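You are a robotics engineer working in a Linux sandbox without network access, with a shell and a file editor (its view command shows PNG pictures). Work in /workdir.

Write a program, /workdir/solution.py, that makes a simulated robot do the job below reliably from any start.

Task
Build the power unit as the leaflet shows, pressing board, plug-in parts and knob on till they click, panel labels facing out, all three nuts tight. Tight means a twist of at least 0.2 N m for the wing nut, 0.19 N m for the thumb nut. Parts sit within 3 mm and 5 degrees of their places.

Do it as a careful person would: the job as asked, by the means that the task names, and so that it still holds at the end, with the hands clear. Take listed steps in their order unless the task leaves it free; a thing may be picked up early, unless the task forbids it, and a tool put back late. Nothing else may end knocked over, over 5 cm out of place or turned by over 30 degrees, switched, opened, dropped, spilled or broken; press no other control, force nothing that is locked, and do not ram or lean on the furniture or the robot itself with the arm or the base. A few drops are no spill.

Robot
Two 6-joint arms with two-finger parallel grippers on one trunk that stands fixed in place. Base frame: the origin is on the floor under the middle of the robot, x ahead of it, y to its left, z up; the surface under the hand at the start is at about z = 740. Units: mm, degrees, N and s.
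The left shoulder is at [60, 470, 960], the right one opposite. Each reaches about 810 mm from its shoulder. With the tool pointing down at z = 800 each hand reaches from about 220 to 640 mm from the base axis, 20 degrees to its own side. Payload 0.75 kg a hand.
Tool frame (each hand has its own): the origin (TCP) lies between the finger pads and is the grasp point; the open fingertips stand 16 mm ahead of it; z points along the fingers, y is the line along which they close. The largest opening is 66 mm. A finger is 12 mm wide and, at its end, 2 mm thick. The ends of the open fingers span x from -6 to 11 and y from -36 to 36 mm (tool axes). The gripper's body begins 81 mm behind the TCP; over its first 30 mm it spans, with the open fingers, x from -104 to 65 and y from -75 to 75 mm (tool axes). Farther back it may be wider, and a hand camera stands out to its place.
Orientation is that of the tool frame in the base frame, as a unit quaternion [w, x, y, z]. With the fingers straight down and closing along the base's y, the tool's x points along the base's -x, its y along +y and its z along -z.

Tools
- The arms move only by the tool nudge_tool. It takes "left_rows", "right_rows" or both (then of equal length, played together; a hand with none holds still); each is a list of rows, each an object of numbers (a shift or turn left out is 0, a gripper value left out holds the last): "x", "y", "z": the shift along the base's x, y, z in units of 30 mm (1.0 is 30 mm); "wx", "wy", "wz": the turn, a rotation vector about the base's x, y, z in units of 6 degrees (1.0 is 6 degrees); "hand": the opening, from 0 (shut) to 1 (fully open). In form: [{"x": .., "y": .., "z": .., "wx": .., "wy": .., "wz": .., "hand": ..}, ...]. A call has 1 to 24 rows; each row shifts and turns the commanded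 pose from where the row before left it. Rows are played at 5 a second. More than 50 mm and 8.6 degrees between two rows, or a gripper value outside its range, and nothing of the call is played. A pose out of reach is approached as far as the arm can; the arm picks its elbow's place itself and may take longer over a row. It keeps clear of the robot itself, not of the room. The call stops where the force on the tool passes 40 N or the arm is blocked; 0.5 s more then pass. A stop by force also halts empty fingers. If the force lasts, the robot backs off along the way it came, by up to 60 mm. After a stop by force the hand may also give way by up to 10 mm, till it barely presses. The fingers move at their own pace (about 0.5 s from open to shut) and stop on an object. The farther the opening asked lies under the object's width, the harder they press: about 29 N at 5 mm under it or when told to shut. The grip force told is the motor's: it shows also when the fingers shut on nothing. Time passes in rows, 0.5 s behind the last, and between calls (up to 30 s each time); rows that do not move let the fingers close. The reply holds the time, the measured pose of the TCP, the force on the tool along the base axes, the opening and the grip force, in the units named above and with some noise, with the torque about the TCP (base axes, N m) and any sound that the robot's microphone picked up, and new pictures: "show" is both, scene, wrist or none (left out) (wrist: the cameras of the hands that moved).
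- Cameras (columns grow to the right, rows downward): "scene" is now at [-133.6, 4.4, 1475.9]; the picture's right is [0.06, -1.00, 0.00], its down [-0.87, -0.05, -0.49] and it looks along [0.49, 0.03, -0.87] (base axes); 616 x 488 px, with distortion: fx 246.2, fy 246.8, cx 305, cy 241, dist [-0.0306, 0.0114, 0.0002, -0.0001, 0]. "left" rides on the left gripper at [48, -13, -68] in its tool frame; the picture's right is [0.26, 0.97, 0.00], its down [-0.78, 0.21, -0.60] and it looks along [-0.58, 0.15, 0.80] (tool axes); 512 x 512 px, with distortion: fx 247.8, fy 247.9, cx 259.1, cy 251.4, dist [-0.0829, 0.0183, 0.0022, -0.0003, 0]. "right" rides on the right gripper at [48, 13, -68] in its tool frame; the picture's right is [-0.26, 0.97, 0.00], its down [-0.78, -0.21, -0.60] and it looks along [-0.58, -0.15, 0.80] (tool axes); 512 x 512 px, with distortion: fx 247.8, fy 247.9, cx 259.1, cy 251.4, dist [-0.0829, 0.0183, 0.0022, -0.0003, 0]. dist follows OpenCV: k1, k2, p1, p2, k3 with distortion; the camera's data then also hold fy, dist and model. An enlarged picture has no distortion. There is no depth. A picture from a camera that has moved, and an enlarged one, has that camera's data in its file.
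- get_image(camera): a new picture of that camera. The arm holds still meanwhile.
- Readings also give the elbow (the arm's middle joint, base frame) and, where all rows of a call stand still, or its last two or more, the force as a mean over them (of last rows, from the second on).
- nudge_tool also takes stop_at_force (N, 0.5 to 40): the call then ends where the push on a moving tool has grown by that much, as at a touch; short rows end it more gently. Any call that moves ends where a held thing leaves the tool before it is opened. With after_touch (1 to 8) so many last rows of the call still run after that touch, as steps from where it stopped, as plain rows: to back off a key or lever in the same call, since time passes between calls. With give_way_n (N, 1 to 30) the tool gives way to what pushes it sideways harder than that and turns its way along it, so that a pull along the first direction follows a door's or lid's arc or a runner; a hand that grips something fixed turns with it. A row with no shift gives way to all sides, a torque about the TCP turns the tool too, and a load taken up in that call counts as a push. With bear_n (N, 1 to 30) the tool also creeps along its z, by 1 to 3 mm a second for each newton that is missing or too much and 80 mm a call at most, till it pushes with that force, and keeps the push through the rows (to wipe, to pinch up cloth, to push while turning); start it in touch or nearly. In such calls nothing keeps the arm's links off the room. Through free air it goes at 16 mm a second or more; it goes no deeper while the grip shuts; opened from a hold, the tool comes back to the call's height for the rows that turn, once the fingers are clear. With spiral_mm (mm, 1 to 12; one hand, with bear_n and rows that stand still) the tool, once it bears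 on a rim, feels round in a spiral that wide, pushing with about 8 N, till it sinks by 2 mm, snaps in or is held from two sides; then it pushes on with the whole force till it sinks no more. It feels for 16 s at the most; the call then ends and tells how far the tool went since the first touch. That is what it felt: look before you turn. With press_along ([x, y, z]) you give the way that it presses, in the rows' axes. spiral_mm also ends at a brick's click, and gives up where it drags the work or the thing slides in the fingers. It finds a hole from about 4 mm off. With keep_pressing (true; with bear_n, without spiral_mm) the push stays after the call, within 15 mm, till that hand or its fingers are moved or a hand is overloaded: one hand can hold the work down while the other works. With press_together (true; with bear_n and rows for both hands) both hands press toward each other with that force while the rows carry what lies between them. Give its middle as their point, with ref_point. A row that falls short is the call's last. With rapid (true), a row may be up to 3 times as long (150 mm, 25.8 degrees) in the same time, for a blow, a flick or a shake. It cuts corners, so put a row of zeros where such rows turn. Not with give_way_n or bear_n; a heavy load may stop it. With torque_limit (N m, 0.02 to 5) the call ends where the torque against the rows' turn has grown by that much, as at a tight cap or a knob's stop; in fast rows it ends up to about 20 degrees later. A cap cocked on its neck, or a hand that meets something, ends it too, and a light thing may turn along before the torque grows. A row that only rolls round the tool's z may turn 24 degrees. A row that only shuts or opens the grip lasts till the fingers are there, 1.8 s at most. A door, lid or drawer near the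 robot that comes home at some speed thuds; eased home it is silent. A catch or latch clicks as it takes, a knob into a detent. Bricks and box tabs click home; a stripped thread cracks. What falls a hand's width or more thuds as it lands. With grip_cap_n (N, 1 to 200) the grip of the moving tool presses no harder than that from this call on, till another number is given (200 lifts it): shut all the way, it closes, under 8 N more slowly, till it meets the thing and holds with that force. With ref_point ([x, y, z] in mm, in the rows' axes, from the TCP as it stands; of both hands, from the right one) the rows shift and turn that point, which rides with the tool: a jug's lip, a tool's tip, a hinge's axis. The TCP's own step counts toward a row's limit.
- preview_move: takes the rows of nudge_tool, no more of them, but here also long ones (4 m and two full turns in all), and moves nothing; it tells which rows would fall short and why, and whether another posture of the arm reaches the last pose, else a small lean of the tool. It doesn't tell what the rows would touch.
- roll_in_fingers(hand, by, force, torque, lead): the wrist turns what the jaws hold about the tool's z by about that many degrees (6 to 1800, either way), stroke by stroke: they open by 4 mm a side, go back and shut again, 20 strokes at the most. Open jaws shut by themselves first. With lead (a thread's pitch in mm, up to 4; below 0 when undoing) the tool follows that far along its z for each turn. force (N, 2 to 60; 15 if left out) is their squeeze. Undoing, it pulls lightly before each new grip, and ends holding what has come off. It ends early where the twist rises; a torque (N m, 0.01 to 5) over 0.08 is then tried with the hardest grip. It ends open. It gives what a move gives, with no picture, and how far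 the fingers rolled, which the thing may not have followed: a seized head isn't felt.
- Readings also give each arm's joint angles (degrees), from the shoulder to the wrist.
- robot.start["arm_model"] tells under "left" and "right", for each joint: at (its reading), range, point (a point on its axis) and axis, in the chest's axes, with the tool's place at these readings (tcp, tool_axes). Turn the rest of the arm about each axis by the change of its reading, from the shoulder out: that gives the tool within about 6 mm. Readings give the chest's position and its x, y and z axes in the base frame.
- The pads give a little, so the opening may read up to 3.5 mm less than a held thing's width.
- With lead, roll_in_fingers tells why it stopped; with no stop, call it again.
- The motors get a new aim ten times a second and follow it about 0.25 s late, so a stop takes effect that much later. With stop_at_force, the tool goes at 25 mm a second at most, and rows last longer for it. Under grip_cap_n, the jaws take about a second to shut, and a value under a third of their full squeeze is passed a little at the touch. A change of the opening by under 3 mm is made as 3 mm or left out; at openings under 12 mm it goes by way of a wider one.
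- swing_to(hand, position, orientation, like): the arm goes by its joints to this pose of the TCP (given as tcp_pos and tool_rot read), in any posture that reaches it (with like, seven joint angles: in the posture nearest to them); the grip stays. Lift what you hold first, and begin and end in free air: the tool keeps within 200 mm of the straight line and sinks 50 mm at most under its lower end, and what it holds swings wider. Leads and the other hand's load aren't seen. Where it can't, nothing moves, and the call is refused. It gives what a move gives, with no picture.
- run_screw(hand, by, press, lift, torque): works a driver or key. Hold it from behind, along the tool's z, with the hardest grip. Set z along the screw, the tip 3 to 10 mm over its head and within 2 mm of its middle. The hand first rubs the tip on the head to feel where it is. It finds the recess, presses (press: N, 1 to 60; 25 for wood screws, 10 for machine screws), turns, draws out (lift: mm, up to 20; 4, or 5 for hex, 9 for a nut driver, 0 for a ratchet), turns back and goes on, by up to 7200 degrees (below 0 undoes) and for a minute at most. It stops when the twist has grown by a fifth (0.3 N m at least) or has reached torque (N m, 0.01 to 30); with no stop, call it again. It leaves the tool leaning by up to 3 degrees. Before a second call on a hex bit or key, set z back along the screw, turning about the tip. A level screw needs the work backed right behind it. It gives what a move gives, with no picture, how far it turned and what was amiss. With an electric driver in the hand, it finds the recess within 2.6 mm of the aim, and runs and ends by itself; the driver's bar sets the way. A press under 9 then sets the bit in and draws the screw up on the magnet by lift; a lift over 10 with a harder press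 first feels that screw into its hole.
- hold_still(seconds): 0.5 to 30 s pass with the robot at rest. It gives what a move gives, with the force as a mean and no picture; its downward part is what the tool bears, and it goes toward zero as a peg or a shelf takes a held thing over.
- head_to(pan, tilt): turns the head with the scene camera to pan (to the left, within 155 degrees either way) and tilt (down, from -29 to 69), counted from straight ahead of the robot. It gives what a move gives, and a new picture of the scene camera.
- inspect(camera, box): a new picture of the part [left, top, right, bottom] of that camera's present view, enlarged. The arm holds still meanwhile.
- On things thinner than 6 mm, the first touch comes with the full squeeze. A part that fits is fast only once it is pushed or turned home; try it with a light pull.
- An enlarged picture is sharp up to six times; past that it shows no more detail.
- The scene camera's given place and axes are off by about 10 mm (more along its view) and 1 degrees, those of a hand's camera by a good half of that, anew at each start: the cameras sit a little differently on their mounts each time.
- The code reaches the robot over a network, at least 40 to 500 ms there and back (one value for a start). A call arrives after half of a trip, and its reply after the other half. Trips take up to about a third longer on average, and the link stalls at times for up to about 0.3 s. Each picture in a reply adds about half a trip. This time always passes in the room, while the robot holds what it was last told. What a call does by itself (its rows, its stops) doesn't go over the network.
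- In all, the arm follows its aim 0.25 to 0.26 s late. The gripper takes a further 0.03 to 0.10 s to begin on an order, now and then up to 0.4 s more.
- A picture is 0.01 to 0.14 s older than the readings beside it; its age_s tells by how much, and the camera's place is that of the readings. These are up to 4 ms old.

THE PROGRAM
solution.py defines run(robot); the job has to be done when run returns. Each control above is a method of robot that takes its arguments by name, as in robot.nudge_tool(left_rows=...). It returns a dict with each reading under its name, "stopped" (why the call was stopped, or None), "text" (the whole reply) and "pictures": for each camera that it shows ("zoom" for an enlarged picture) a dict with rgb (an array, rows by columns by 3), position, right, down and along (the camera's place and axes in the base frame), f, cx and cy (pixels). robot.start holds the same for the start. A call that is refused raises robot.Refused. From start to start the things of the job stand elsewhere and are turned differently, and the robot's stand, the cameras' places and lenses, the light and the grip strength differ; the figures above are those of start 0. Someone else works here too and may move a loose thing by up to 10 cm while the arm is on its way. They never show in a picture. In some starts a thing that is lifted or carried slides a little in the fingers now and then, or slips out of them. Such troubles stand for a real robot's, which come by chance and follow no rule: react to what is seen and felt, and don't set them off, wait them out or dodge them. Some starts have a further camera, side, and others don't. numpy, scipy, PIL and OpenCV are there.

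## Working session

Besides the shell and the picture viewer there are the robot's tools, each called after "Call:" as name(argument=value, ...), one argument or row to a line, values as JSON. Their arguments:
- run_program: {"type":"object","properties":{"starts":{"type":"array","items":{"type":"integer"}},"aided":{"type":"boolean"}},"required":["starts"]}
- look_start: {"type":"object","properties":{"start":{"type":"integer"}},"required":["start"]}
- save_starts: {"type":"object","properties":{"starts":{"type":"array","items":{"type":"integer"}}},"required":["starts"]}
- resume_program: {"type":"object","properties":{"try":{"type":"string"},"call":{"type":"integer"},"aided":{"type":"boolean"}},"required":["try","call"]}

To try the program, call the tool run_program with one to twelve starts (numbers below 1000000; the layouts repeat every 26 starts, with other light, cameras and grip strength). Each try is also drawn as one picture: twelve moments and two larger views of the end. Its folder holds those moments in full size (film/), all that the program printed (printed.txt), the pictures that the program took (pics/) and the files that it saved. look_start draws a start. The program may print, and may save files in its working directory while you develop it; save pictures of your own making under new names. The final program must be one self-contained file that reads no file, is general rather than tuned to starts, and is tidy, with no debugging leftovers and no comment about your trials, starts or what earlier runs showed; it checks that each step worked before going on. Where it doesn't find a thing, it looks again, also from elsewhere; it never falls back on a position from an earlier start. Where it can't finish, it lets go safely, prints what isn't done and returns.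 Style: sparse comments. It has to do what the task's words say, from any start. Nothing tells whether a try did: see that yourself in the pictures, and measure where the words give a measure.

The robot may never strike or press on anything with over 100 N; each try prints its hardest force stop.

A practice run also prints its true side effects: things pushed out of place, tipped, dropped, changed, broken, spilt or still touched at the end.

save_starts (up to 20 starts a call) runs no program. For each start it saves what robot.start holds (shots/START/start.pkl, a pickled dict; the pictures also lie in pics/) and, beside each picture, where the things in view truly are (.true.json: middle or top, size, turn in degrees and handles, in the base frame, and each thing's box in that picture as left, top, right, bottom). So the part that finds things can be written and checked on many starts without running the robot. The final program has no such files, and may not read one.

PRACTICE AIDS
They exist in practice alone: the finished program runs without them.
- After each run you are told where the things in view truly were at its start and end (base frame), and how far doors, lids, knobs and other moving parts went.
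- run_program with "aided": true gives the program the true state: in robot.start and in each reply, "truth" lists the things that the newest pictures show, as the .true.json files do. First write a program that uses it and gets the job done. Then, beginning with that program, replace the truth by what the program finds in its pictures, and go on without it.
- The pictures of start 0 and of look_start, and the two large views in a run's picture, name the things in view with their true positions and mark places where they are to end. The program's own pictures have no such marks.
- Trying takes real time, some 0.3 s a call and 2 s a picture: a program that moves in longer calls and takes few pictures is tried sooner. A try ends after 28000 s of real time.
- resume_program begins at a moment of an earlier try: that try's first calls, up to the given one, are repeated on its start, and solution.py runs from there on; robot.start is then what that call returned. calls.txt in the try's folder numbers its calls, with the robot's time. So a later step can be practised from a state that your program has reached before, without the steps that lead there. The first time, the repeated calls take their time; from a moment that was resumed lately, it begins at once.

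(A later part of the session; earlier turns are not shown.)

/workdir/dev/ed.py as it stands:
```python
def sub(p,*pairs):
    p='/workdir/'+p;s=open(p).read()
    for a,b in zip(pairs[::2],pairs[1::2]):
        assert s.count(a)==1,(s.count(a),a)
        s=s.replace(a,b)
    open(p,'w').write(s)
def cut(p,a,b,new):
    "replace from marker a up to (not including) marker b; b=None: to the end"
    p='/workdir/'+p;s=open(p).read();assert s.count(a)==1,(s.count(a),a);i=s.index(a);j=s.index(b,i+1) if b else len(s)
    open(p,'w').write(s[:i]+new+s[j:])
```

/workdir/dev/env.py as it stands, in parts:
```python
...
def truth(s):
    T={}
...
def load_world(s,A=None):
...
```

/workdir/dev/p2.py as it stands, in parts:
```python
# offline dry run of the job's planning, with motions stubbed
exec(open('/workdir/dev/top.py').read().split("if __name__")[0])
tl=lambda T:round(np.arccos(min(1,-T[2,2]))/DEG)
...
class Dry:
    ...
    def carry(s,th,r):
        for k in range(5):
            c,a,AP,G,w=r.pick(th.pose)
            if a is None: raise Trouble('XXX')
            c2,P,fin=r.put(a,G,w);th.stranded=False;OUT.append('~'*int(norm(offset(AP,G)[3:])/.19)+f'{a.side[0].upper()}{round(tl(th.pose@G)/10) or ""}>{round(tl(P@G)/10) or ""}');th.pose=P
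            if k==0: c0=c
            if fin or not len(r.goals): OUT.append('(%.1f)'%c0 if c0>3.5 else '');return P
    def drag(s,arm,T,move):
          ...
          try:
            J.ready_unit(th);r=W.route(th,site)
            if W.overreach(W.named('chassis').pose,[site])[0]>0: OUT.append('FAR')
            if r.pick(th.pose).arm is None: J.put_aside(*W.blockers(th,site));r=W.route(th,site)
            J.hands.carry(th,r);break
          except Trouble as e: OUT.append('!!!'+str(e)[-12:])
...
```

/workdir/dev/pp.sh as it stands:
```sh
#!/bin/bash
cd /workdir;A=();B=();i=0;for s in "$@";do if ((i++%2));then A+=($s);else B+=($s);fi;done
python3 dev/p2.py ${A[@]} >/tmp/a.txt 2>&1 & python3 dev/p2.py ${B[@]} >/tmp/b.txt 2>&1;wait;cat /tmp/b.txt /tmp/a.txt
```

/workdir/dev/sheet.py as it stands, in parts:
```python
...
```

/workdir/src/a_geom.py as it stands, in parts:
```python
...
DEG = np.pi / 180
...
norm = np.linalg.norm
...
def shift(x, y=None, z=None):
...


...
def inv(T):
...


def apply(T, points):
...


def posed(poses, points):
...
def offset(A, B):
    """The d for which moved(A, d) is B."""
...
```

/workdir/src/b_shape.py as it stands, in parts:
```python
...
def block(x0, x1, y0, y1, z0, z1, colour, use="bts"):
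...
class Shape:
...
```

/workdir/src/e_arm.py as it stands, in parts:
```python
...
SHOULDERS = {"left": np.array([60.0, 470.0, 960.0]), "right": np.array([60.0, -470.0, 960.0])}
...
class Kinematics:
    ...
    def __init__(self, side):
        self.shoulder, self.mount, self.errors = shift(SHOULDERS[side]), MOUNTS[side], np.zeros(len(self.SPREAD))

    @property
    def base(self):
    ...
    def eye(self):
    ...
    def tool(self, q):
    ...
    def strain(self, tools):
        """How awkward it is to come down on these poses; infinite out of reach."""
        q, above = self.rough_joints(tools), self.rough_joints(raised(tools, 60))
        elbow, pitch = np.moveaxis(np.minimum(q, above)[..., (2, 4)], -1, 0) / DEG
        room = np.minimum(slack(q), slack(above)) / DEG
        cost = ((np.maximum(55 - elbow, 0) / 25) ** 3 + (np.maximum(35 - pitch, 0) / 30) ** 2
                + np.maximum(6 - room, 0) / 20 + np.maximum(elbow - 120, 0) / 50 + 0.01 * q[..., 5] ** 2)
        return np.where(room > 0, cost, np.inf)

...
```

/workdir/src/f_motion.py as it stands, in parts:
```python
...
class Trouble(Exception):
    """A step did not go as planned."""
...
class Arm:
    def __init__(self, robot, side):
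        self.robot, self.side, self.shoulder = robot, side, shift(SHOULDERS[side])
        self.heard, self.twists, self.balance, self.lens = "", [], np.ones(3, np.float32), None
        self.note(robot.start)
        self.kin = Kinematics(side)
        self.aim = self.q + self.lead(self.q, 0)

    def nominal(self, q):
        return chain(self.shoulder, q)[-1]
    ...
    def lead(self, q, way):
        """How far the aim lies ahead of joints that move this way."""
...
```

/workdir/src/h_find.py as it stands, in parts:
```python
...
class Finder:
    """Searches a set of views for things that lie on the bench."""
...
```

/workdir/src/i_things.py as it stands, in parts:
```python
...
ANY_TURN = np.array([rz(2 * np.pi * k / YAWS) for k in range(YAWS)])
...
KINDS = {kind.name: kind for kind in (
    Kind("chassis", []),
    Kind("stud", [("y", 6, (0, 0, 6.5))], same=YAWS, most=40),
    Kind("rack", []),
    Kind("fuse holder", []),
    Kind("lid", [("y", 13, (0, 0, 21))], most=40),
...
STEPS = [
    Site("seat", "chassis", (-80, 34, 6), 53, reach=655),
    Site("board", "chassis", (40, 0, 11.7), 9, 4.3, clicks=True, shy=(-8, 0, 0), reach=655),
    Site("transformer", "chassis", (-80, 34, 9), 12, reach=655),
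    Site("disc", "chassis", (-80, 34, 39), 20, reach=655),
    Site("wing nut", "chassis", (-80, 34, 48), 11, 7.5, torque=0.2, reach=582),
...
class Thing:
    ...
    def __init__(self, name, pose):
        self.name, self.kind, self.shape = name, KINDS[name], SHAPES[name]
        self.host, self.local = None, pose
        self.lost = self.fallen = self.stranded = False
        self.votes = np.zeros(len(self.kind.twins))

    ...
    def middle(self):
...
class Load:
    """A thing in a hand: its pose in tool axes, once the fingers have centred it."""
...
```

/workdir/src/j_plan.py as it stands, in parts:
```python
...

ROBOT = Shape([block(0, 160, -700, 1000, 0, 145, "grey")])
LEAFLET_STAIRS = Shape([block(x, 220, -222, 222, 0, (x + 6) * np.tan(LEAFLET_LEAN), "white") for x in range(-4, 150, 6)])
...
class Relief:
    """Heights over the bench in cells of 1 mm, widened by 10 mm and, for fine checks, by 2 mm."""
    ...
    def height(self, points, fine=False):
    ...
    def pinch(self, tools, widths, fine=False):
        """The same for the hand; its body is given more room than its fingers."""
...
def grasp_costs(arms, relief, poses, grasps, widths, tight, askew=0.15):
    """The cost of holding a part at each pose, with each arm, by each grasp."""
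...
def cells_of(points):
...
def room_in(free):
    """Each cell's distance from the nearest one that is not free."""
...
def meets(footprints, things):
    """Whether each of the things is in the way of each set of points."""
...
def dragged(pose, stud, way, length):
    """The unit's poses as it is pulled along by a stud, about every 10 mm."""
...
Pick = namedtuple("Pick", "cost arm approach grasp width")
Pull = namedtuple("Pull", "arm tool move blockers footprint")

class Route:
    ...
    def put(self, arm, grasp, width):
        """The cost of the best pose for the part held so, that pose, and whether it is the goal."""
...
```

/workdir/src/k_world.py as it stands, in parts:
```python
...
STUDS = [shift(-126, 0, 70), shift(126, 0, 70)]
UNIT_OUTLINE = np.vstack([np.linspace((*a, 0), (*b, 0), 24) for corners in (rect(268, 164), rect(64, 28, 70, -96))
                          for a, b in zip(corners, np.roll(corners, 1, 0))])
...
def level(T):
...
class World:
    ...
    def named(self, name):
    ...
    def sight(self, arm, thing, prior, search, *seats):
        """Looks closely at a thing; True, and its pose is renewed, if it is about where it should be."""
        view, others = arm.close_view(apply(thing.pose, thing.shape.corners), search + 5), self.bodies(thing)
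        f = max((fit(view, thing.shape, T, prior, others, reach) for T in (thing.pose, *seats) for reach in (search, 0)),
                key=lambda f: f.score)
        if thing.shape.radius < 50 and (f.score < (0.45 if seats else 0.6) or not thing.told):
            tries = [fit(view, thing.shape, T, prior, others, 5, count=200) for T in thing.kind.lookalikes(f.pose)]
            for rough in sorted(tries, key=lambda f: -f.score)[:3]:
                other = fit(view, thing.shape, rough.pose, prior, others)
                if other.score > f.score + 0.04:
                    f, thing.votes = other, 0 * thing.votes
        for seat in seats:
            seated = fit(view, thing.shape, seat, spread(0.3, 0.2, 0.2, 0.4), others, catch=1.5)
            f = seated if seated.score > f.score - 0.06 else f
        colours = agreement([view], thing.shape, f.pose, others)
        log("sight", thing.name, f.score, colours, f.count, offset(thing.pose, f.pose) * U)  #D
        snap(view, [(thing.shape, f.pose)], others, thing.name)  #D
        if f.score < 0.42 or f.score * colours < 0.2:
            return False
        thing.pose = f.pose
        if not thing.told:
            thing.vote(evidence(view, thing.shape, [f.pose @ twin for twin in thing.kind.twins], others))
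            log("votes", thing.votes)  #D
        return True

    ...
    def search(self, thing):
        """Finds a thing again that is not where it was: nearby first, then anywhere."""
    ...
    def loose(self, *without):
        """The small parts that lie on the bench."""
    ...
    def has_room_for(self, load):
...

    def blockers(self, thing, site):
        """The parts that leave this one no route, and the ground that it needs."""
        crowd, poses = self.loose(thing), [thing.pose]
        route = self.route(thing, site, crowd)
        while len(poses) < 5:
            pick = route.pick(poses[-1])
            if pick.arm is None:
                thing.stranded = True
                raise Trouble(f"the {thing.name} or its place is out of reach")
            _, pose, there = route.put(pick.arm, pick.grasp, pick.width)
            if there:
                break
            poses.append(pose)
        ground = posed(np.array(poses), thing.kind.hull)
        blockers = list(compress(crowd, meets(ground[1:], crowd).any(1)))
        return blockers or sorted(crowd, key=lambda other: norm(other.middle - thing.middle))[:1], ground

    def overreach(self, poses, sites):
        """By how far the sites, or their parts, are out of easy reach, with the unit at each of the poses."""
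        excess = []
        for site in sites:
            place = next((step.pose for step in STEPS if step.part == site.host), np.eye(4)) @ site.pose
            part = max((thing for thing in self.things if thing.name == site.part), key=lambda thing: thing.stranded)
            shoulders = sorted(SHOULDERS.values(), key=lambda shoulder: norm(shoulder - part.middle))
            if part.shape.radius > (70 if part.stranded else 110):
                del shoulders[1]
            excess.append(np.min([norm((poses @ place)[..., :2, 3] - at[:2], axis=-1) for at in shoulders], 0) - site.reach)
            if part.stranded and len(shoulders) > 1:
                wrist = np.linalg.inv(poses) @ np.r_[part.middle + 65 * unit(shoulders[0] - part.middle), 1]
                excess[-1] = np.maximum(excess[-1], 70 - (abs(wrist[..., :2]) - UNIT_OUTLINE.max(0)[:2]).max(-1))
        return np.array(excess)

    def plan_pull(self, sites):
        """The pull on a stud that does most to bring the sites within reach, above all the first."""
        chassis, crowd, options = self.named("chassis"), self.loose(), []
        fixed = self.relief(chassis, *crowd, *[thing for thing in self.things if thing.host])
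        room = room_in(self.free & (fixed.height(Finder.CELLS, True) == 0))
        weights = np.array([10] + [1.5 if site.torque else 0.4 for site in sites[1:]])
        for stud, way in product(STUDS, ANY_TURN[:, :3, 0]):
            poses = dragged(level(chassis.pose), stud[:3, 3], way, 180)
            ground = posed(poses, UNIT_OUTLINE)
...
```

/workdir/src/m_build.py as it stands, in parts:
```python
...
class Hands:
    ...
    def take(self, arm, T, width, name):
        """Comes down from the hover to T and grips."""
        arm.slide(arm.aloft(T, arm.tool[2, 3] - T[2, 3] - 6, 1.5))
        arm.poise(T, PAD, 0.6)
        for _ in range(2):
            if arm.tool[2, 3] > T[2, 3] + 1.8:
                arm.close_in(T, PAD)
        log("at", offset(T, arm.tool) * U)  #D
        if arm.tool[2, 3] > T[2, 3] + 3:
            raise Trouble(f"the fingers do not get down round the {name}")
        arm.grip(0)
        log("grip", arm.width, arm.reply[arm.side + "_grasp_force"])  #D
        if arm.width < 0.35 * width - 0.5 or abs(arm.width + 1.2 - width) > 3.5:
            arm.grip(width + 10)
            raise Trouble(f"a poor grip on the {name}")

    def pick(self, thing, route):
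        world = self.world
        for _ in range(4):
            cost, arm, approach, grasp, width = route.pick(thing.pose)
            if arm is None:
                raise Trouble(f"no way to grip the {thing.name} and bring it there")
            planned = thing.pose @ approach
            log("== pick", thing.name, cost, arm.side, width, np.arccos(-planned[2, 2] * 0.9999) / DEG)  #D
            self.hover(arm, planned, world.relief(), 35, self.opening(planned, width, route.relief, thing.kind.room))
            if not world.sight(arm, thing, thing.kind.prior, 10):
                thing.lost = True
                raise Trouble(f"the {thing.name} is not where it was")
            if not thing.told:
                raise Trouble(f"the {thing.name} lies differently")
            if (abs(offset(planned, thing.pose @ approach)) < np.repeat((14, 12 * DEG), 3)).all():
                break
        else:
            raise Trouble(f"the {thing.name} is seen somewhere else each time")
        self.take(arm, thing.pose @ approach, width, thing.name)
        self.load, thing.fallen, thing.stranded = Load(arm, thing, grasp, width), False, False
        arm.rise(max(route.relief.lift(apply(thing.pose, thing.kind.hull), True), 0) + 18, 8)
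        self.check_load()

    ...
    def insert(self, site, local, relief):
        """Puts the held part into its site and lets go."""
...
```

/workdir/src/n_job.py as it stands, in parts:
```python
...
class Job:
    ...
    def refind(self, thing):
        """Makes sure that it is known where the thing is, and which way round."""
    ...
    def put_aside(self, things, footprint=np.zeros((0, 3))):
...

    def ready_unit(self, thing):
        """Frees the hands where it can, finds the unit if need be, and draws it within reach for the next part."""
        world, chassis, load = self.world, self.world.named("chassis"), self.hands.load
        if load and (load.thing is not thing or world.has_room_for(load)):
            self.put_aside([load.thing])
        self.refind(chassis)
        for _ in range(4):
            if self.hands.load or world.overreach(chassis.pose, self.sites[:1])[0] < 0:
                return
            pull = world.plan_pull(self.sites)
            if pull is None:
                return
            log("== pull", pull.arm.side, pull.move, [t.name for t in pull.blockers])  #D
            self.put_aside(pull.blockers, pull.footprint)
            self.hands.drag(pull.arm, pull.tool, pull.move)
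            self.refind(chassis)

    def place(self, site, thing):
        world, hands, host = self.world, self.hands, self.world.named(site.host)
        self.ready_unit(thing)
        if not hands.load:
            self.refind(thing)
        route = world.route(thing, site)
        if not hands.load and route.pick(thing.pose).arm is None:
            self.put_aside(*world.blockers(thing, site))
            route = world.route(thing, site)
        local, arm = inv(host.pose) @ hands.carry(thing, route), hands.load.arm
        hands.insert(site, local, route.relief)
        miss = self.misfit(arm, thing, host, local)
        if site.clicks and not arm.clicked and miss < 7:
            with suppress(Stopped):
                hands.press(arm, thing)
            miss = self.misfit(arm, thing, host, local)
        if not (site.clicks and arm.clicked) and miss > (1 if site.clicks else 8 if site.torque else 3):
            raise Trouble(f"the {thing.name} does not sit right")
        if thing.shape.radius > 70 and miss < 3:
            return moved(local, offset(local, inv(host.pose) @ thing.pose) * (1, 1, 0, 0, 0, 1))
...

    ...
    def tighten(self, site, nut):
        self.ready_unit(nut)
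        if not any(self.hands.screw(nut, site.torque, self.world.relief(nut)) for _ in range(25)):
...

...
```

```bash
cd /workdir && cat > /tmp/e.py <<'E'
import sys;sys.path.insert(0,'/workdir/dev')
from ed import *
sub('src/k_world.py','''                if other.score > f.score + 0.04:
                    f, thing.votes = other, 0 * thing.votes
''','''                if other.score > f.score + 0.04:
                    f = other
            f.pose = min(f.pose @ thing.kind.twins, key=lambda T: norm(offset(thing.pose, T)[3:]))
            if norm(offset(thing.pose, f.pose)[3:]) > 25 * DEG:
                thing.votes[:] = 0
''')
cut('src/k_world.py','    def blockers(self, thing, site):',None,'''    def blockers(self, thing, site):
        """The parts that leave this one no route, and the ground that it needs; None if they are not to blame."""
        crowd, poses = self.loose(thing), [thing.pose]
        route = self.route(thing, site, crowd)
        while len(poses) < 5:
            pick = route.pick(poses[-1])
            if pick.arm is None:
                return None
            _, pose, there = route.put(pick.arm, pick.grasp, pick.width)
            if there:
                break
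            poses.append(pose)
        ground = posed(np.array(poses), thing.kind.hull)
        blockers = list(compress(crowd, meets(ground[1:], crowd).any(1)))
        return blockers or sorted(crowd, key=lambda other: norm(other.middle - thing.middle))[:1], ground

    def route_cost(self, thing, site, pose):
        """What the part's route would cost with the unit at that pose."""
        chassis = self.named("chassis")
        now, chassis.pose = chassis.pose, pose
        cost, chassis.pose = self.route(thing, site, self.loose(thing)).pick(thing.pose).cost, now
        return cost

    def overreach(self, poses, sites):
        """By how far the sites are out of easy reach, with the unit at each of the poses."""
        excess = []
        for site in sites:
            place = next((step.pose for step in STEPS if step.part == site.host), np.eye(4)) @ site.pose
            part = self.named(site.part)
            shoulders = sorted(SHOULDERS.values(), key=lambda at: norm(at - part.middle))[:1 + (part.shape.radius < 110)]
            excess.append(np.min([norm((poses @ place)[..., :2, 3] - at[:2], axis=-1) for at in shoulders], 0) - site.reach)
        return np.array(excess)

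    def pulls(self, sites, any_way):
        """The pulls on a stud that there is room for, those first that bring the sites best within reach."""
        chassis, crowd, options = self.named("chassis"), self.loose(), []
        fixed = self.relief(chassis, *crowd, *[thing for thing in self.things if thing.host])
        room = room_in(self.free & (fixed.height(Finder.CELLS, True) == 0))
        weights = np.array([10] + [1.5 if site.torque else 0.4 for site in sites[1:]])
        for stud, way in product(STUDS, ANY_TURN[:, :3, 0]):
            poses = dragged(level(chassis.pose), stud[:3, 3], way, 180)
            ground, steps = posed(poses, UNIT_OUTLINE), np.arange(len(poses))
            gaps, met = room[cells_of(ground)].min(1), np.maximum.accumulate(meets(ground, crowd), axis=1)
            met &= np.array([[gaps_to[1:].min() < gaps_to[0] + 1] for gaps_to in
                             (norm((ground - thing.middle)[..., :2], axis=-1).min(1) for thing in crowd)], bool).reshape(-1, 1)
            want = weights @ np.maximum(self.overreach(poses, sites) + 25, 0)
            cost = want + 50 * met.sum(0) + 3 * steps
            useful = (np.minimum.accumulate(gaps) >= min(14, gaps[0] - 1)) & (steps % 4 == 3 if any_way else want < want[0] - 50)
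            options += [(cost[k], stud, 10 * k * way, met[:, k], poses[:k + 1]) for k in steps[useful]]
        kind, relief = KINDS["stud"], self.relief()
        grasps = (kind.same[:, None] @ kind.grasps).reshape(-1, 4, 4)
        holds = grasp_costs(self.arms, relief, chassis.pose @ STUDS, grasps, np.full(len(grasps), 16), True)
        for cost, stud, move, met, poses in sorted(options, key=lambda option: option[0]):
            tools = chassis.pose @ stud @ grasps
            strain = holds[int(stud is STUDS[1])] + [arm.kin.strain(shift(move) @ tools) for arm in self.arms]
            a, g = np.unravel_index(strain.argmin(), strain.shape)
            if strain.min() < 2.5:
                yield Pull(cost, self.arms[a], tools[g], move, list(compress(crowd, met)), poses)

    def freeing_pull(self, thing, sites):
        """The pull that best gives a route to a part that has none."""
        options = [(pull.cost + 80 * self.route_cost(thing, sites[0], pull.poses[-1]), pull)
                   for pull in islice(self.pulls(sites, True), 90) if thing not in pull.blockers]
        cost, pull = min(options, key=lambda option: option[0], default=(np.inf, None))
        log("freeing", len(options), sum(np.isfinite(o[0]) for o in options), cost)  #D
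        if not np.isfinite(cost):
            raise Trouble(f"the {thing.name} or its place is out of reach")
        return pull
''')
sub('src/j_plan.py','Pull = namedtuple("Pull", "arm tool move blockers footprint")','Pull = namedtuple("Pull", "cost arm tool move blockers poses")','block(0, 160, -700','block(0, 188, -700')
sub('src/i_things.py','self.lost = self.fallen = self.stranded = False','self.lost = self.fallen = False')
sub('src/m_build.py','self.load, thing.fallen, thing.stranded = Load(arm, thing, grasp, width), False, False','self.load, thing.fallen = Load(arm, thing, grasp, width), False',
'''        if arm.tool[2, 3] > T[2, 3] + 3:
            raise''','''        if arm.tool[2, 3] > T[2, 3] + 3:
            arm.kin.shunned.append(T)
            raise''')
cut('src/n_job.py','    def ready_unit(self, thing):','        local, arm = inv(host.pose)','''    def pull(self, pull):
        log("== pull", pull.arm.side, pull.move, [t.name for t in pull.blockers])  #D
        self.put_aside(pull.blockers, posed(pull.poses, UNIT_OUTLINE))
        self.hands.drag(pull.arm, pull.tool, pull.move)
        self.refind(self.world.named("chassis"))

    def get_ready(self, thing):
        """Frees the hands where it can, finds what is lost, and draws the unit within reach for the next part."""
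        world, chassis, load = self.world, self.world.named("chassis"), self.hands.load
        if load and (load.thing is not thing or world.has_room_for(load)):
            self.put_aside([load.thing])
        for other in (chassis, *world.things):
            if other.lost:
                self.refind(other)
        for _ in range(4):
            if not self.hands.load and world.overreach(chassis.pose, self.sites[:1])[0] > 0:
                for pull in islice(world.pulls(self.sites, False), 1):
                    self.pull(pull)

    def open_route(self, thing, site):
        """The part's route, once the other parts or the unit are out of its way."""
        for _ in range(4):
            route = self.world.route(thing, site)
            if self.hands.load or route.pick(thing.pose).arm:
                return route
            blockers = self.world.blockers(thing, site)
            if blockers:
                self.put_aside(*blockers)
            else:
                self.pull(self.world.freeing_pull(thing, self.sites))
        raise Trouble(f"the {thing.name} has no way to its place")

    def place(self, site, thing):
        world, hands, host = self.world, self.hands, self.world.named(site.host)
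        self.get_ready(thing)
        if not hands.load:
            self.refind(thing)
        route = self.open_route(thing, site)
''')
sub('src/n_job.py','self.ready_unit(nut)','self.get_ready(nut)')
sub('src/e_arm.py','''np.zeros(len(self.SPREAD))
''','''np.zeros(len(self.SPREAD))
        self.shunned = []
''','''        return np.where(room > 0, cost, np.inf)''','''        for T in self.shunned:
            cost += np.exp(-(((tools - T)[..., :3, :] / (0.4, 0.4, 0.4, 50)) ** 2).sum((-1, -2)))
        return np.where(room > 0, cost, np.inf)''','"""How awkward it is to come down on these poses; infinite out of reach."""','"""How awkward it is to come down on these poses; infinite out of reach, and higher where the arm has failed."""')
E
python3 /tmp/e.py; grep -n "itertools" src/a_geom.py; sed -i 's/from itertools import \(.*\)cycle, /from itertools import \1cycle, islice, /' src/a_geom.py; grep -n "itertools" src/a_geom.py
python3 - <<'E'
p='/workdir/dev/p2.py';s=open(p).read()
s=s.replace("th.stranded=False;","").replace("J.ready_unit(th);r=W.route(th,site)","J.get_ready(th);r=J.open_route(th,site)").replace("            if r.pick(th.pose).arm is None: J.put_aside(*W.blockers(th,site));r=W.route(th,site)\n","")
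open(p,'w').write(s)
E
time dev/pp.sh $(seq 0 24) | sort -n
```

```text
6:from itertools import combinations, compress, cycle, product
6:from itertools import combinations, compress, cycle, islice, product
0 4  sea:L1>1 boa:~L2>2 tra:L> dis:L1>1 win:R>L> cho:R>L> cap:L>R4>5L>(4.1) cap:~R4>5L>(4.0) hea:R>L> rel:R4>5L> fus:L> fus:~L2>2 ter:L>L4>5L>(4.0) fan:L2>2 fro:L> rea:L> lid:L> kno:R5>5L>(3.7) thu:L> thu:L> moved 0 0
1 4  sea:L> boa:R>R3>3 tra:L> dis:L> win:L> cho:R2>2L> cap:L1>1L4>5L>(4.5) cap:L2>2L4>5L>(4.5) hea:R1>1L2>2 rel:R1>1R4>5L>(4.2) fus:L2>2 fus:~L3>3 ter:~~L5>4L>(4.7) fan:R>L> fro:L> rea:L1>1 lid:L> kno:R>L> thu:R>L> thu:[r10 -43,-25]R2>2 moved 35 -10
2 4  sea:L> boa:~L3>3 tra:L> dis:L> win:R>L> cho:R1>1L> cap:L4>5L> cap:R>R4>5L1>1(4.5) hea:R>L2>2 rel:R3>3R4>5L>(5.5) fus:L> fus:~R3>3L> ter:L>L4>5L>(3.9) fan:R3>3L> fro:L> rea:{thumL>}[l20 -140,0]L> lid:L> kno:L2>2 thu:L> thu:R1>1L> moved 74 -34
3 4  sea:L> boa:R3>3 tra:L> dis:L> win:R>L> cho:R>L> cap:R>R4>5L>(4.1) cap:R1>1R4>5L1>1(4.9) hea:[r10 -87,23]R1>1 rel:R4>5L> fus:R1>1 fus:~L3>3L> ter:R>R4>5L>(4.4) fan:R3>3L> fro:L> rea:L1>1 lid:L> kno:R1>1 thu:R>L> thu:R> moved 40 -23
4 4  sea:L1>1 boa:{tranL1>1}{discR1>1}R>L> tra:L> dis:R>L> win:R3>3L> cho:R>L> cap:~R4>4R4>5L>(8.7) cap:R2>2R4>5L>(4.7) hea:R>L2>2 rel:R4>5L> fus:L2>2 fus:~R3>3L>(3.6) ter:R1>1 fan:R2>2L> fro:L> rea:L1>1 lid:L> kno:R2>2 thu:R>L> thu:[r20 -49,-49]R> moved 54 -13
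5 5  sea:L2>2 boa:{tranL>}{relaL>}R3>3L1>1 tra:L2>2 dis:R>L2>2 win:[l40 -116,31]R>L> cho:R1>1L1>1 cap:R4>5L> cap:R>R4>5L>(4.2) hea:R3>3L> rel:L>L4>5L1>1(4.5) fus:R>L> fus:R>L> ter:{termL>}[l0 -97,26]L>L4>5L>(4.1) fan:R>L1>1 fro:L1>1 rea:L> lid:L> kno:R>L> thu:[l10 -43,25]R>L> thu:R>L> moved 129 -16
6 4  sea:L1>1 boa:~R4>4L3>3(6.7) tra:L1>1 dis:L1>1 win:R1>1L> cho:R1>1L> cap:L2>2R4>5L>(4.5) cap:R4>5L> hea:~~L3>3L>(4.4) rel:~R4>5L>(4.1) fus:L> fus:~R3>3L> ter:R>R4>5L>(4.0) fan:R1>1L> fro:L> rea:L> lid:L> kno:R3>3L> thu:L> thu:R1>1L> moved 0 0
7 4  sea:L1>1 boa:R3>3L2>2(3.6) tra:L1>1 dis:R1>1L> win:R1>1L> cho:L> cap:L4>5L> cap:L>L4>5L>(4.1) hea:R1>1L> rel:R4>5L> fus:L> fus:~R2>2L> ter:~L3>3L4>5L>(5.8) fan:R1>1L> fro:L> rea:L> lid:L> kno:R1>1L> thu:R1>1L> thu:R1>1L> moved 0 0
8 4  sea:L1>1 boa:L2>2 tra:L1>1 dis:L1>1 win:L1>1 cho:R3>3L> cap:L>L4>5L>(4.0) cap:L>R4>5L>(4.0) hea:R5>5L>(3.7) rel:R>R4>5L>(4.1) fus:L> fus:~L3>3L> ter:L4>5L> fan:R>L> fro:L> rea:L> lid:L> kno:L2>2 thu:L2>2 thu:R>L> moved 0 0
9 4  sea:L1>1 boa:R4>4(3.7) tra:L1>1 dis:L1>1 win:[l0 -164,44]R>L> cho:~R5>5L>(4.7) cap:R4>5L> cap:R>R4>5L>(4.2) hea:~R4>4L1>1(4.2) rel:R1>1R4>5L>(4.2) fus:R>L1>1 fus:R>L1>1 ter:R4>5R> fan:R>L> fro:L> rea:L> lid:L> kno:R2>2 thu:L1>1 thu:[l20 -71,-71]R> moved 114 12
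10 5  sea:L> boa:{tranL>}{discR>}R1>1L> tra:L> dis:R>L> win:R3>3L> cho:R>L> cap:R3>3R4>5L>(7.1) cap:R>R4>5L>(4.1) hea:R1>1L1>1 rel:R4>5L> fus:R>L1>1 fus:~R2>2L> ter:L4>4L4>5L>(5.7) fan:R>L> fro:L> rea:L1>1 lid:L> kno:R>L> thu:R>L> thu:[l20 -61,-35]R> moved 48 -15
11 4  sea:L> boa:R>L4>4(5.1) tra:L> dis:L> win:L> cho:L> cap:L4>5L> cap:~R4>5L>(4.3) hea:R3>3L2>2 rel:L4>5L> fus:L1>1 fus:L> ter:L4>5L> fan:R1>1L> fro:L> rea:[l20 -71,71]L> lid:L> kno:R3>3L> thu:L1>1 thu:R>L> moved 70 -20
12 4  sea:L> boa:R2>2L1>1 tra:L> dis:L1>1 win:L> cho:R1>1L> cap:R>L4>5L>(4.0) cap:~R4>5L>(3.9) hea:R1>1L> rel:~~R4>5L>(4.8) fus:L> fus:~R2>2L> ter:L1>1R4>5L>(4.4) fan:L2>2 fro:L> rea:L> lid:L> kno:L> thu:[l10 -35,20]R1>1L> thu:R>L> moved 35 6
13 5  sea:L2>2 boa:{tranL>}{discL>}R4>4L2>2(4.9) tra:L3>3 dis:L2>2 win:[l10 -126,34]R1>1L> cho:R>L> cap:R>R4>5L>(4.1) cap:R>R4>5L>(4.2) hea:[l30 -145,-39]R2>2L1>1 rel:R>R4>5L>(4.3) fus:R>L> fus:L2>2 ter:R>R4>5L>(4.2) fan:R>L> fro:L> rea:L1>1 lid:L> kno:R1>1L> thu:R2>2L> thu:[l10 0,40]R>L> moved 129 -10
14 4  sea:L1>1 boa:L3>3 tra:L1>1 dis:L> win:R>L> cho:L> cap:R4>5L> cap:R>R4>5L>(4.1) hea:L2>2L> rel:R>R4>5L>(4.2) fus:L> fus:L4>4L> ter:~L3>3L4>5L>(5.9) fan:R>L> fro:L> rea:L> lid:L> kno:R2>2L> thu:L> thu:L1>1 moved 0 0
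15 4  sea:L> boa:R3>3L3>3(4.4) tra:L> dis:L1>1 win:L> cho:R1>1L> cap:R4>5L> cap:R4>5L> hea:R>L1>1 rel:R>R4>5L>(4.1) fus:L> fus:L> ter:L5>4L> fan:R1>1L> fro:L> rea:L1>1 lid:L> kno:R1>1L> thu:L> thu:[l20 -42,42]L2>2 moved 49 -10
16 5  sea:L> boa:{tranL>}{capaL>}{termR>}{discL>}R1>1L1>1 tra:L> dis:L> win:R>L> cho:R>L> cap:L>L4>5L>(4.4) cap:R4>5L1>1(3.8) hea:[r20 -140,0]R2>2R1>1 rel:R4>5L> fus:R1>1 fus:R1>1 ter:R4>5L> fan:R>L> fro:L> rea:[l0 -97,26]L> lid:L> kno:R> thu:R>L1>1 thu:R1>1 moved 115 -9
17 6  sea:L> boa:[l20 -145,39]R3>3 tra:R>L> dis:L> win:R>L> cho:R>L> cap:~~L5>5L4>5L>(9.0) cap:R4>5L> hea:R>L> rel:R4>5L> fus:R>L> fus:R>L> ter:R>R4>5L>(4.1) fan:R>L> fro:L> rea:L> lid:L> kno:R1>1L> thu:R>L> thu:R1>1 moved 68 -38
18 41  sea:L1>1 boa:L2>2 tra:L> dis:!!!out of reach!!!out of reach!!!out of reach win:R>L1>1 cho:R>L1>1 cap:L4>5L> cap:R4>5L> hea:~L4>4L>(3.8) rel:R>R4>5L>(4.1) fus:L> fus:~R4>4L>(3.9) ter:R4>5L> fan:R2>2L> fro:L> rea:L> lid:L> kno:R2>2L> thu:L2>2 thu:R1>1L> moved 0 0
19 4  sea:L> boa:R1>1L2>2 tra:L> dis:L> win:R>L> cho:R>L> cap:R4>5L> cap:R4>5L> hea:R1>1L1>1 rel:R>R4>5L>(4.1) fus:L1>1 fus:~R3>3L> ter:L>L4>5L>(3.9) fan:R>L> fro:L> rea:L> lid:L> kno:R>L> thu:L4>4L> thu:[l10 -35,35]R2>2L> moved 37 -10
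20 4  sea:L> boa:R3>3 tra:L> dis:L1>1 win:R1>1L> cho:R>L1>1 cap:R4>5L1>1(3.9) cap:[r20 -106,28]R5>4L1>1(3.6) hea:[r10 -70,0]R1>1 rel:~R4>5L>(4.1) fus:R1>1 fus:~R3>3L>(3.6) ter:R>R4>5L>(4.2) fan:R>L> fro:L> rea:[l0 -69,40]L> lid:L> kno:R1>1 thu:R>L> thu:R> moved 120 -24
21 28  sea:L> boa:{thumR>}{heatR>}{wingR>}R4>4L2>2(4.4) tra:L> dis:L> win:R>L> cho:R>L> cap:L>L4>5L>(4.1) cap:[l0 -110,0]L3>3R4>5L>(5.7) hea:R>L> rel:R4>5L>(3.6) fus:L> fus:L> ter:R5>4L> fan:R1>1L> fro:L> rea:L> lid:L> kno:R>L> thu:L1>1 thu:R>L> moved 54 -27
22 4  sea:L> boa:R1>1L5>5L1>1(6.2) tra:L> dis:R>L> win:R>L> cho:L3>3 cap:R>R4>5L>(4.2) cap:~R4>5L>(4.0) hea:R>L1>1 rel:R1>1R4>5L>(4.3) fus:L1>1 fus:~R2>2L> ter:L2>2L4>5L>(4.5) fan:R>L> fro:L> rea:L1>1 lid:L> kno:R2>2L> thu:L1>1 thu:[l10 -35,35]R>L> moved 37 -10
23 4  sea:L2>2 boa:R1>1L4>4L1>1(4.8) tra:L2>2 dis:L2>2 win:[l20 -78,45]L1>1 cho:R>L> cap:R4>5L> cap:R3>3R4>5L>(5.1) hea:R>L> rel:R>R4>5L>(4.2) fus:R>L> fus:~L4>4L>(3.6) ter:R2>2R4>5L>(4.6) fan:R>L> fro:L> rea:L> lid:L> kno:R>L> thu:R>L> thu:R2>2 moved 75 14
24 15  sea:L> boa:{tranL>}[l0 -106,28]R3>3 tra:L> dis:L> win:R>L> cho:R2>2 cap:R4>5L> cap:R4>5L1>1(3.6) hea:R>L1>1 rel:R>R4>5L1>1(4.5) fus:R>L> fus:~R2>2L1>1 ter:R>R4>5R1>1(4.5) fan:R1>1 fro:L> rea:L> lid:L> kno:L1>1 thu:R1>1 thu:[l10 -10,39]R>L> moved 117 1
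real	1m42.944s
user	2m57.272s
sys	0m0.854s
```

```bash
cd /workdir && cat > /tmp/a.py <<'E'
exec(open('/workdir/dev/env.py').read())
import re
o=pickle.load(open('runs/041_start22/prev.pkl','rb'));D=[]
for s,P,t in o:
    m=re.search(r"\(row (\d+): the arm would meet the robot's body; short by ([\d.]+)",t)
    if m and int(m[1])>7: D.append(shift(min(float(m[2]),10),0,0)@P[int(m[1])])
D=np.array(D);tilt=np.arccos(-D[:,2,2])/DEG
for X,Z in [(160,145),(188,145),(175,95),(175,105),(175,115),(180,100),(180,110),(180,120),(170,110)]:
    R=Relief([(Shape([block(0,X,-700,1000,0,Z,'grey')]),shift(0,0,BENCH))]);sh=np.arange(-100,130,2)
    ok=np.array([R.pinch(shift(d,0,0)@D,66)<0 for d in sh]);b=sh[len(sh)-np.argmin(ok[::-1],0)-1]
    print(X,Z,np.percentile(b,(0,2,10,50,90)).round(),'upright',np.percentile(b[tilt<12],(0,10,50,90)).round())
for i in np.flatnonzero(tilt<7): print(apply(D[i],PAD).round(),D[i][:3,0],tilt[i].round())
E
python3 /tmp/a.py
```

```text
160 145 [-18. -10.  -4.  10.  76.] upright [-4.  5. 14. 72.]
188 145 [ 10.  18.  24.  38. 104.] upright [ 24.  33.  42. 100.]
175 95 [-10.  -8.  -4.   8.  72.] upright [-10.  -6.   4.  19.]
175 105 [-6. -2.  6. 16. 80.] upright [-2.  3. 12. 73.]
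175 115 [-6.  6.  8. 20. 84.] upright [ 6. 10. 21. 77.]
180 100 [-2.  2.  6. 16. 84.] upright [ 2.  4. 13. 44.]
180 110 [-2.  6. 12. 24. 86.] upright [ 6. 12. 24. 80.]
180 120 [-2. 10. 14. 28. 88.] upright [16. 18. 30. 81.]
170 110 [-12.  -4.   2.  14.  76.] upright [-4.  2. 14. 70.]
[230.   2. 785.] [ 0.83 -0.56  0.  ] 2.0
[237.  99. 769.] [-0.74 -0.67 -0.02] 1.0
[240. 134. 768.] [0.81 0.57 0.1 ] 6.0
[244. 275. 777.] [0.47 0.88 0.03] 2.0
[240. 257. 766.] [0.69 0.72 0.01] 1.0
[210. 176. 786.] [ 0.99 -0.1   0.04] 2.0
[244. 196. 762.] [0.66 0.76 0.  ] 0.0
[226.  17. 774.] [ 0.93 -0.38  0.  ] 0.0
[228.  24. 777.] [0.96 0.29 0.04] 5.0
[249. 159. 759.] [0.49 0.87 0.1 ] 6.0
[224.  64. 760.] [0.98 0.16 0.08] 5.0
[239. 221. 763.] [-0.67 -0.74 -0.  ] 0.0
[238.  15. 756.] [-0.83 -0.56 -0.03] 7.0
[234.   2. 774.] [-0.78 -0.63 -0.01] 0.0
[244.  31. 765.] [ 0.04  1.   -0.04] 4.0
[245. 143. 760.] [-0.37  0.93 -0.03] 2.0
[227. 233. 763.] [-0.9   0.43 -0.01] 1.0
[236.  85. 790.] [-0.35 -0.94  0.  ] 1.0
[238.  -7. 781.] [-0.48  0.88 -0.02] 1.0
[ 234. -137.  755.] [0.95 0.3  0.1 ] 6.0
[ 245. -249.  779.] [ 0.54 -0.84  0.07] 4.0
[230. -27. 776.] [ 0.92 -0.4   0.05] 3.0
[ 217. -121.  754.] [-0.97 -0.23 -0.01] 0.0
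[ 238. -174.  755.] [-0.78  0.62 -0.04] 3.0
[244. -59. 756.] [-0.55 -0.84 -0.01] 0.0
[ 210. -167.  788.] [0.99 0.04 0.11] 6.0
[ 240. -308.  784.] [-0.46  0.88 -0.09] 5.0
[ 246. -228.  768.] [-0.63 -0.77 -0.12] 7.0
[ 250. -162.  758.] [ 0.44 -0.89  0.07] 4.0
[ 228. -118.  773.] [-0.91 -0.41 -0.05] 3.0
[ 248. -261.  761.] [-0.29  0.95  0.05] 5.0
[248. -98. 764.] [ 0.54 -0.84  0.03] 2.0
[ 240. -219.  768.] [-0.61 -0.79 -0.02] 1.0
[244. -35. 777.] [-0.45  0.89 -0.08] 4.0
[225. -21. 785.] [ 0.92 -0.39  0.02] 1.0
```

```bash
cd /workdir && sed -i 's/block(0, 188, -700, 1000, 0, 145/block(0, 180, -700, 1000, 0, 100/' src/j_plan.py && cat > /tmp/e.py <<'E'
import sys;sys.path.insert(0,'/workdir/dev')
from ed import *
sub('src/f_motion.py','''                self.aim = self.q + self.lead(self.q, 0)
                raise Stopped''','''                self.aim = self.q + self.lead(self.q, 0)
                self.kin.shunned += [] if self.reply["stopped"] else [self.tool]
                raise Stopped''')
E
python3 /tmp/e.py; dev/pp.sh 18 0 1 4 14 19 22 23 6 20 | sort -n; python3 -c "
exec(open('/workdir/dev/env.py').read())
for s in range(25): W=load_world(s);t=min(W.things,key=lambda t:t.middle[0]);print(s,t.name,t.middle.round(),end='; ')"
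```

```text
0 4  sea:L1>1 boa:~L2>2 tra:L> dis:L1>1 win:R>L> cho:R>L> cap:L>L4>5L>(4.1) cap:~R4>5L>(4.0) hea:R>L> rel:R4>5L> fus:L> fus:L> ter:L>L4>5L>(4.0) fan:R>L> fro:L> rea:L> lid:L> kno:R5>5L>(3.7) thu:L> thu:L> moved 0 0
1 4  sea:L> boa:R>R3>3 tra:L> dis:L> win:L> cho:R1>1L> cap:L1>1L4>5L>(4.5) cap:L1>1L4>5L>(4.2) hea:R1>1L2>2 rel:R1>1R4>5L>(4.2) fus:L2>2 fus:R1>1 ter:~~L5>4L>(4.7) fan:R>L> fro:L> rea:L1>1 lid:L> kno:R>L> thu:R>L> thu:[r10 -43,-25]R2>2 moved 35 -10
4 4  sea:L> boa:{tranL>}{discR>}R>L> tra:L> dis:R>L> win:R2>2L> cho:R>L> cap:~R4>4R4>5L>(8.7) cap:R2>2R4>5L>(4.7) hea:R>L2>2 rel:R4>5L> fus:L2>2 fus:L2>2 ter:R1>1 fan:R2>2L> fro:L> rea:L1>1 lid:L> kno:R2>2 thu:R>L> thu:[r20 -49,-49]R> moved 54 -13
6 4  sea:L1>1 boa:~R4>4L3>3(6.7) tra:L> dis:L1>1 win:R>L> cho:R1>1L> cap:L2>2R4>5L>(4.5) cap:R4>5L> hea:~~L3>3L>(4.4) rel:~R4>5L>(4.1) fus:L> fus:L> ter:R>R4>5L>(4.0) fan:R>L> fro:L> rea:L> lid:L> kno:R1>1L> thu:L> thu:R1>1L> moved 0 0
14 4  sea:L1>1 boa:L3>3 tra:L1>1 dis:L> win:R>L> cho:L> cap:R4>5L> cap:R>R4>5L>(4.1) hea:L> rel:R>R4>5L>(4.2) fus:L> fus:L> ter:L3>3L5>4L>(5.0) fan:R>L> fro:L> rea:L> lid:L> kno:R2>2L> thu:L> thu:L1>1 moved 0 0
18 4  sea:L1>1 boa:L2>2 tra:L> dis:L2>2 win:R>L> cho:R>L> cap:L4>5L> cap:R4>5L> hea:~L4>4L>(3.8) rel:R>R4>5L>(4.1) fus:L> fus:~L2>2 ter:R4>5L> fan:R2>2L> fro:L> rea:L> lid:L> kno:R1>1L> thu:L> thu:R1>1L> moved 0 0
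19 4  sea:L> boa:R1>1L2>2 tra:L> dis:L> win:R>L> cho:R>L> cap:R4>5L> cap:R4>5L> hea:R>L1>1 rel:R>R4>5L>(4.1) fus:L1>1 fus:L> ter:R>R4>5L>(3.9) fan:R>L> fro:L> rea:L> lid:L> kno:R>L> thu:L> thu:[l10 -35,35]R>L> moved 37 -10
20 4  sea:L> boa:R3>3 tra:L> dis:L1>1 win:R1>1L> cho:R>L1>1 cap:R4>5L1>1(3.9) cap:[r20 -106,28]R5>4L1>1(3.6) hea:[r10 -70,0]R1>1 rel:R5>4L>(3.6) fus:R1>1 fus:R> ter:R>R4>5L>(4.1) fan:R>L> fro:L> rea:[l0 -69,40]L> lid:L> kno:R1>1 thu:R>L> thu:R> moved 120 -24
22 4  sea:L> boa:R1>1L5>5L1>1(6.2) tra:L> dis:R>L> win:R>L> cho:L3>3L> cap:R>R4>5L>(4.2) cap:~R4>5L>(4.0) hea:R>L1>1 rel:R1>1R4>5L>(4.3) fus:L1>1 fus:L> ter:L1>1L4>5L>(4.1) fan:R>L> fro:L> rea:L1>1 lid:L> kno:R>L> thu:L1>1 thu:[l10 -35,35]R>L> moved 37 -10
23 4  sea:L2>2 boa:R1>1L4>4L1>1(4.8) tra:L2>2 dis:L2>2 win:[l20 -78,45]L1>1 cho:R>L> cap:R4>5L> cap:R3>3R4>5L>(5.1) hea:R>L> rel:R>R4>5L>(4.2) fus:R>L> fus:R>L> ter:R1>1R4>5L>(4.3) fan:R>L> fro:L> rea:L> lid:L> kno:R>L> thu:R>L> thu:R2>2 moved 75 14
0 seat [266. 418. 747.]; 1 choke [ 238. -233.  751.]; 2 fuse [276. -24. 755.]; 3 transformer [263. 104. 755.]; 4 transformer [248. 121. 754.]; 5 relay [361.  27. 750.]; 6 knob [205. -95. 749.]; 7 terminal block [227.  46. 747.]; 8 thumb nut [227.  50. 747.]; 9 relay [ 289. -238.  751.]; 10 terminal block [227. -37. 747.]; 11 terminal block [277. 244. 746.]; 12 disc [255. 139. 745.]; 13 relay [ 356. -305.  751.]; 14 terminal block [231. 201. 746.]; 15 disc [262. 150. 744.]; 16 capacitor [302. -21. 752.]; 17 terminal block [ 275. -128.  747.]; 18 disc [201. -28. 744.]; 19 thumb nut [228. 202. 747.]; 20 disc [245. -65. 744.]; 21 choke [ 288. -217.  751.]; 22 knob [ 233. -121.  749.]; 23 terminal block [ 231. -204.  748.]; 24 knob [278. -32. 749.]; 
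```

```bash
cd /workdir && python3 dev/sheet.py 040_start23 500 1157-1166; python3 - <<'E'
import pickle
f=open('/workdir/runs/040_start23/truth.pkl','rb')
try:
    while 1:
        n,t=pickle.load(f)
        if 1140<n<1170:
            for x in (t if isinstance(t,list) else sum([v['things'] if isinstance(v,dict) else v for v in t.values()],[])):
                if 'front' in x['name']: print(n,x)
except EOFError: pass
E
```

```text
3
1145 {'name': 'white front panel', 'centre': [490.0, 405.0, 775.0], 'size': [248.0, 2.0, 61.0], 'yaw': -90.0, 'tilt': 0, 'foot_top_z': [744.0, 805.0]}
1160 {'name': 'white front panel', 'centre': [489.0, 404.0, 775.0], 'size': [248.0, 2.0, 61.0], 'yaw': -90.0, 'tilt': 4, 'foot_top_z': [744.0, 805.0]}
1162 {'name': 'white front panel', 'centre': [489.0, 404.0, 775.0], 'size': [248.0, 2.0, 61.0], 'yaw': -90.0, 'tilt': 4, 'foot_top_z': [744.0, 805.0]}
1165 {'name': 'white front panel', 'centre': [489.0, 404.0, 775.0], 'size': [248.0, 2.0, 61.0], 'yaw': -90.0, 'tilt': 4, 'foot_top_z': [744.0, 805.0]}
1167 {'name': 'white front panel', 'centre': [489.0, 404.0, 775.0], 'size': [248.0, 2.0, 61.0], 'yaw': -90.0, 'tilt': 4, 'foot_top_z': [744.0, 805.0]}
```

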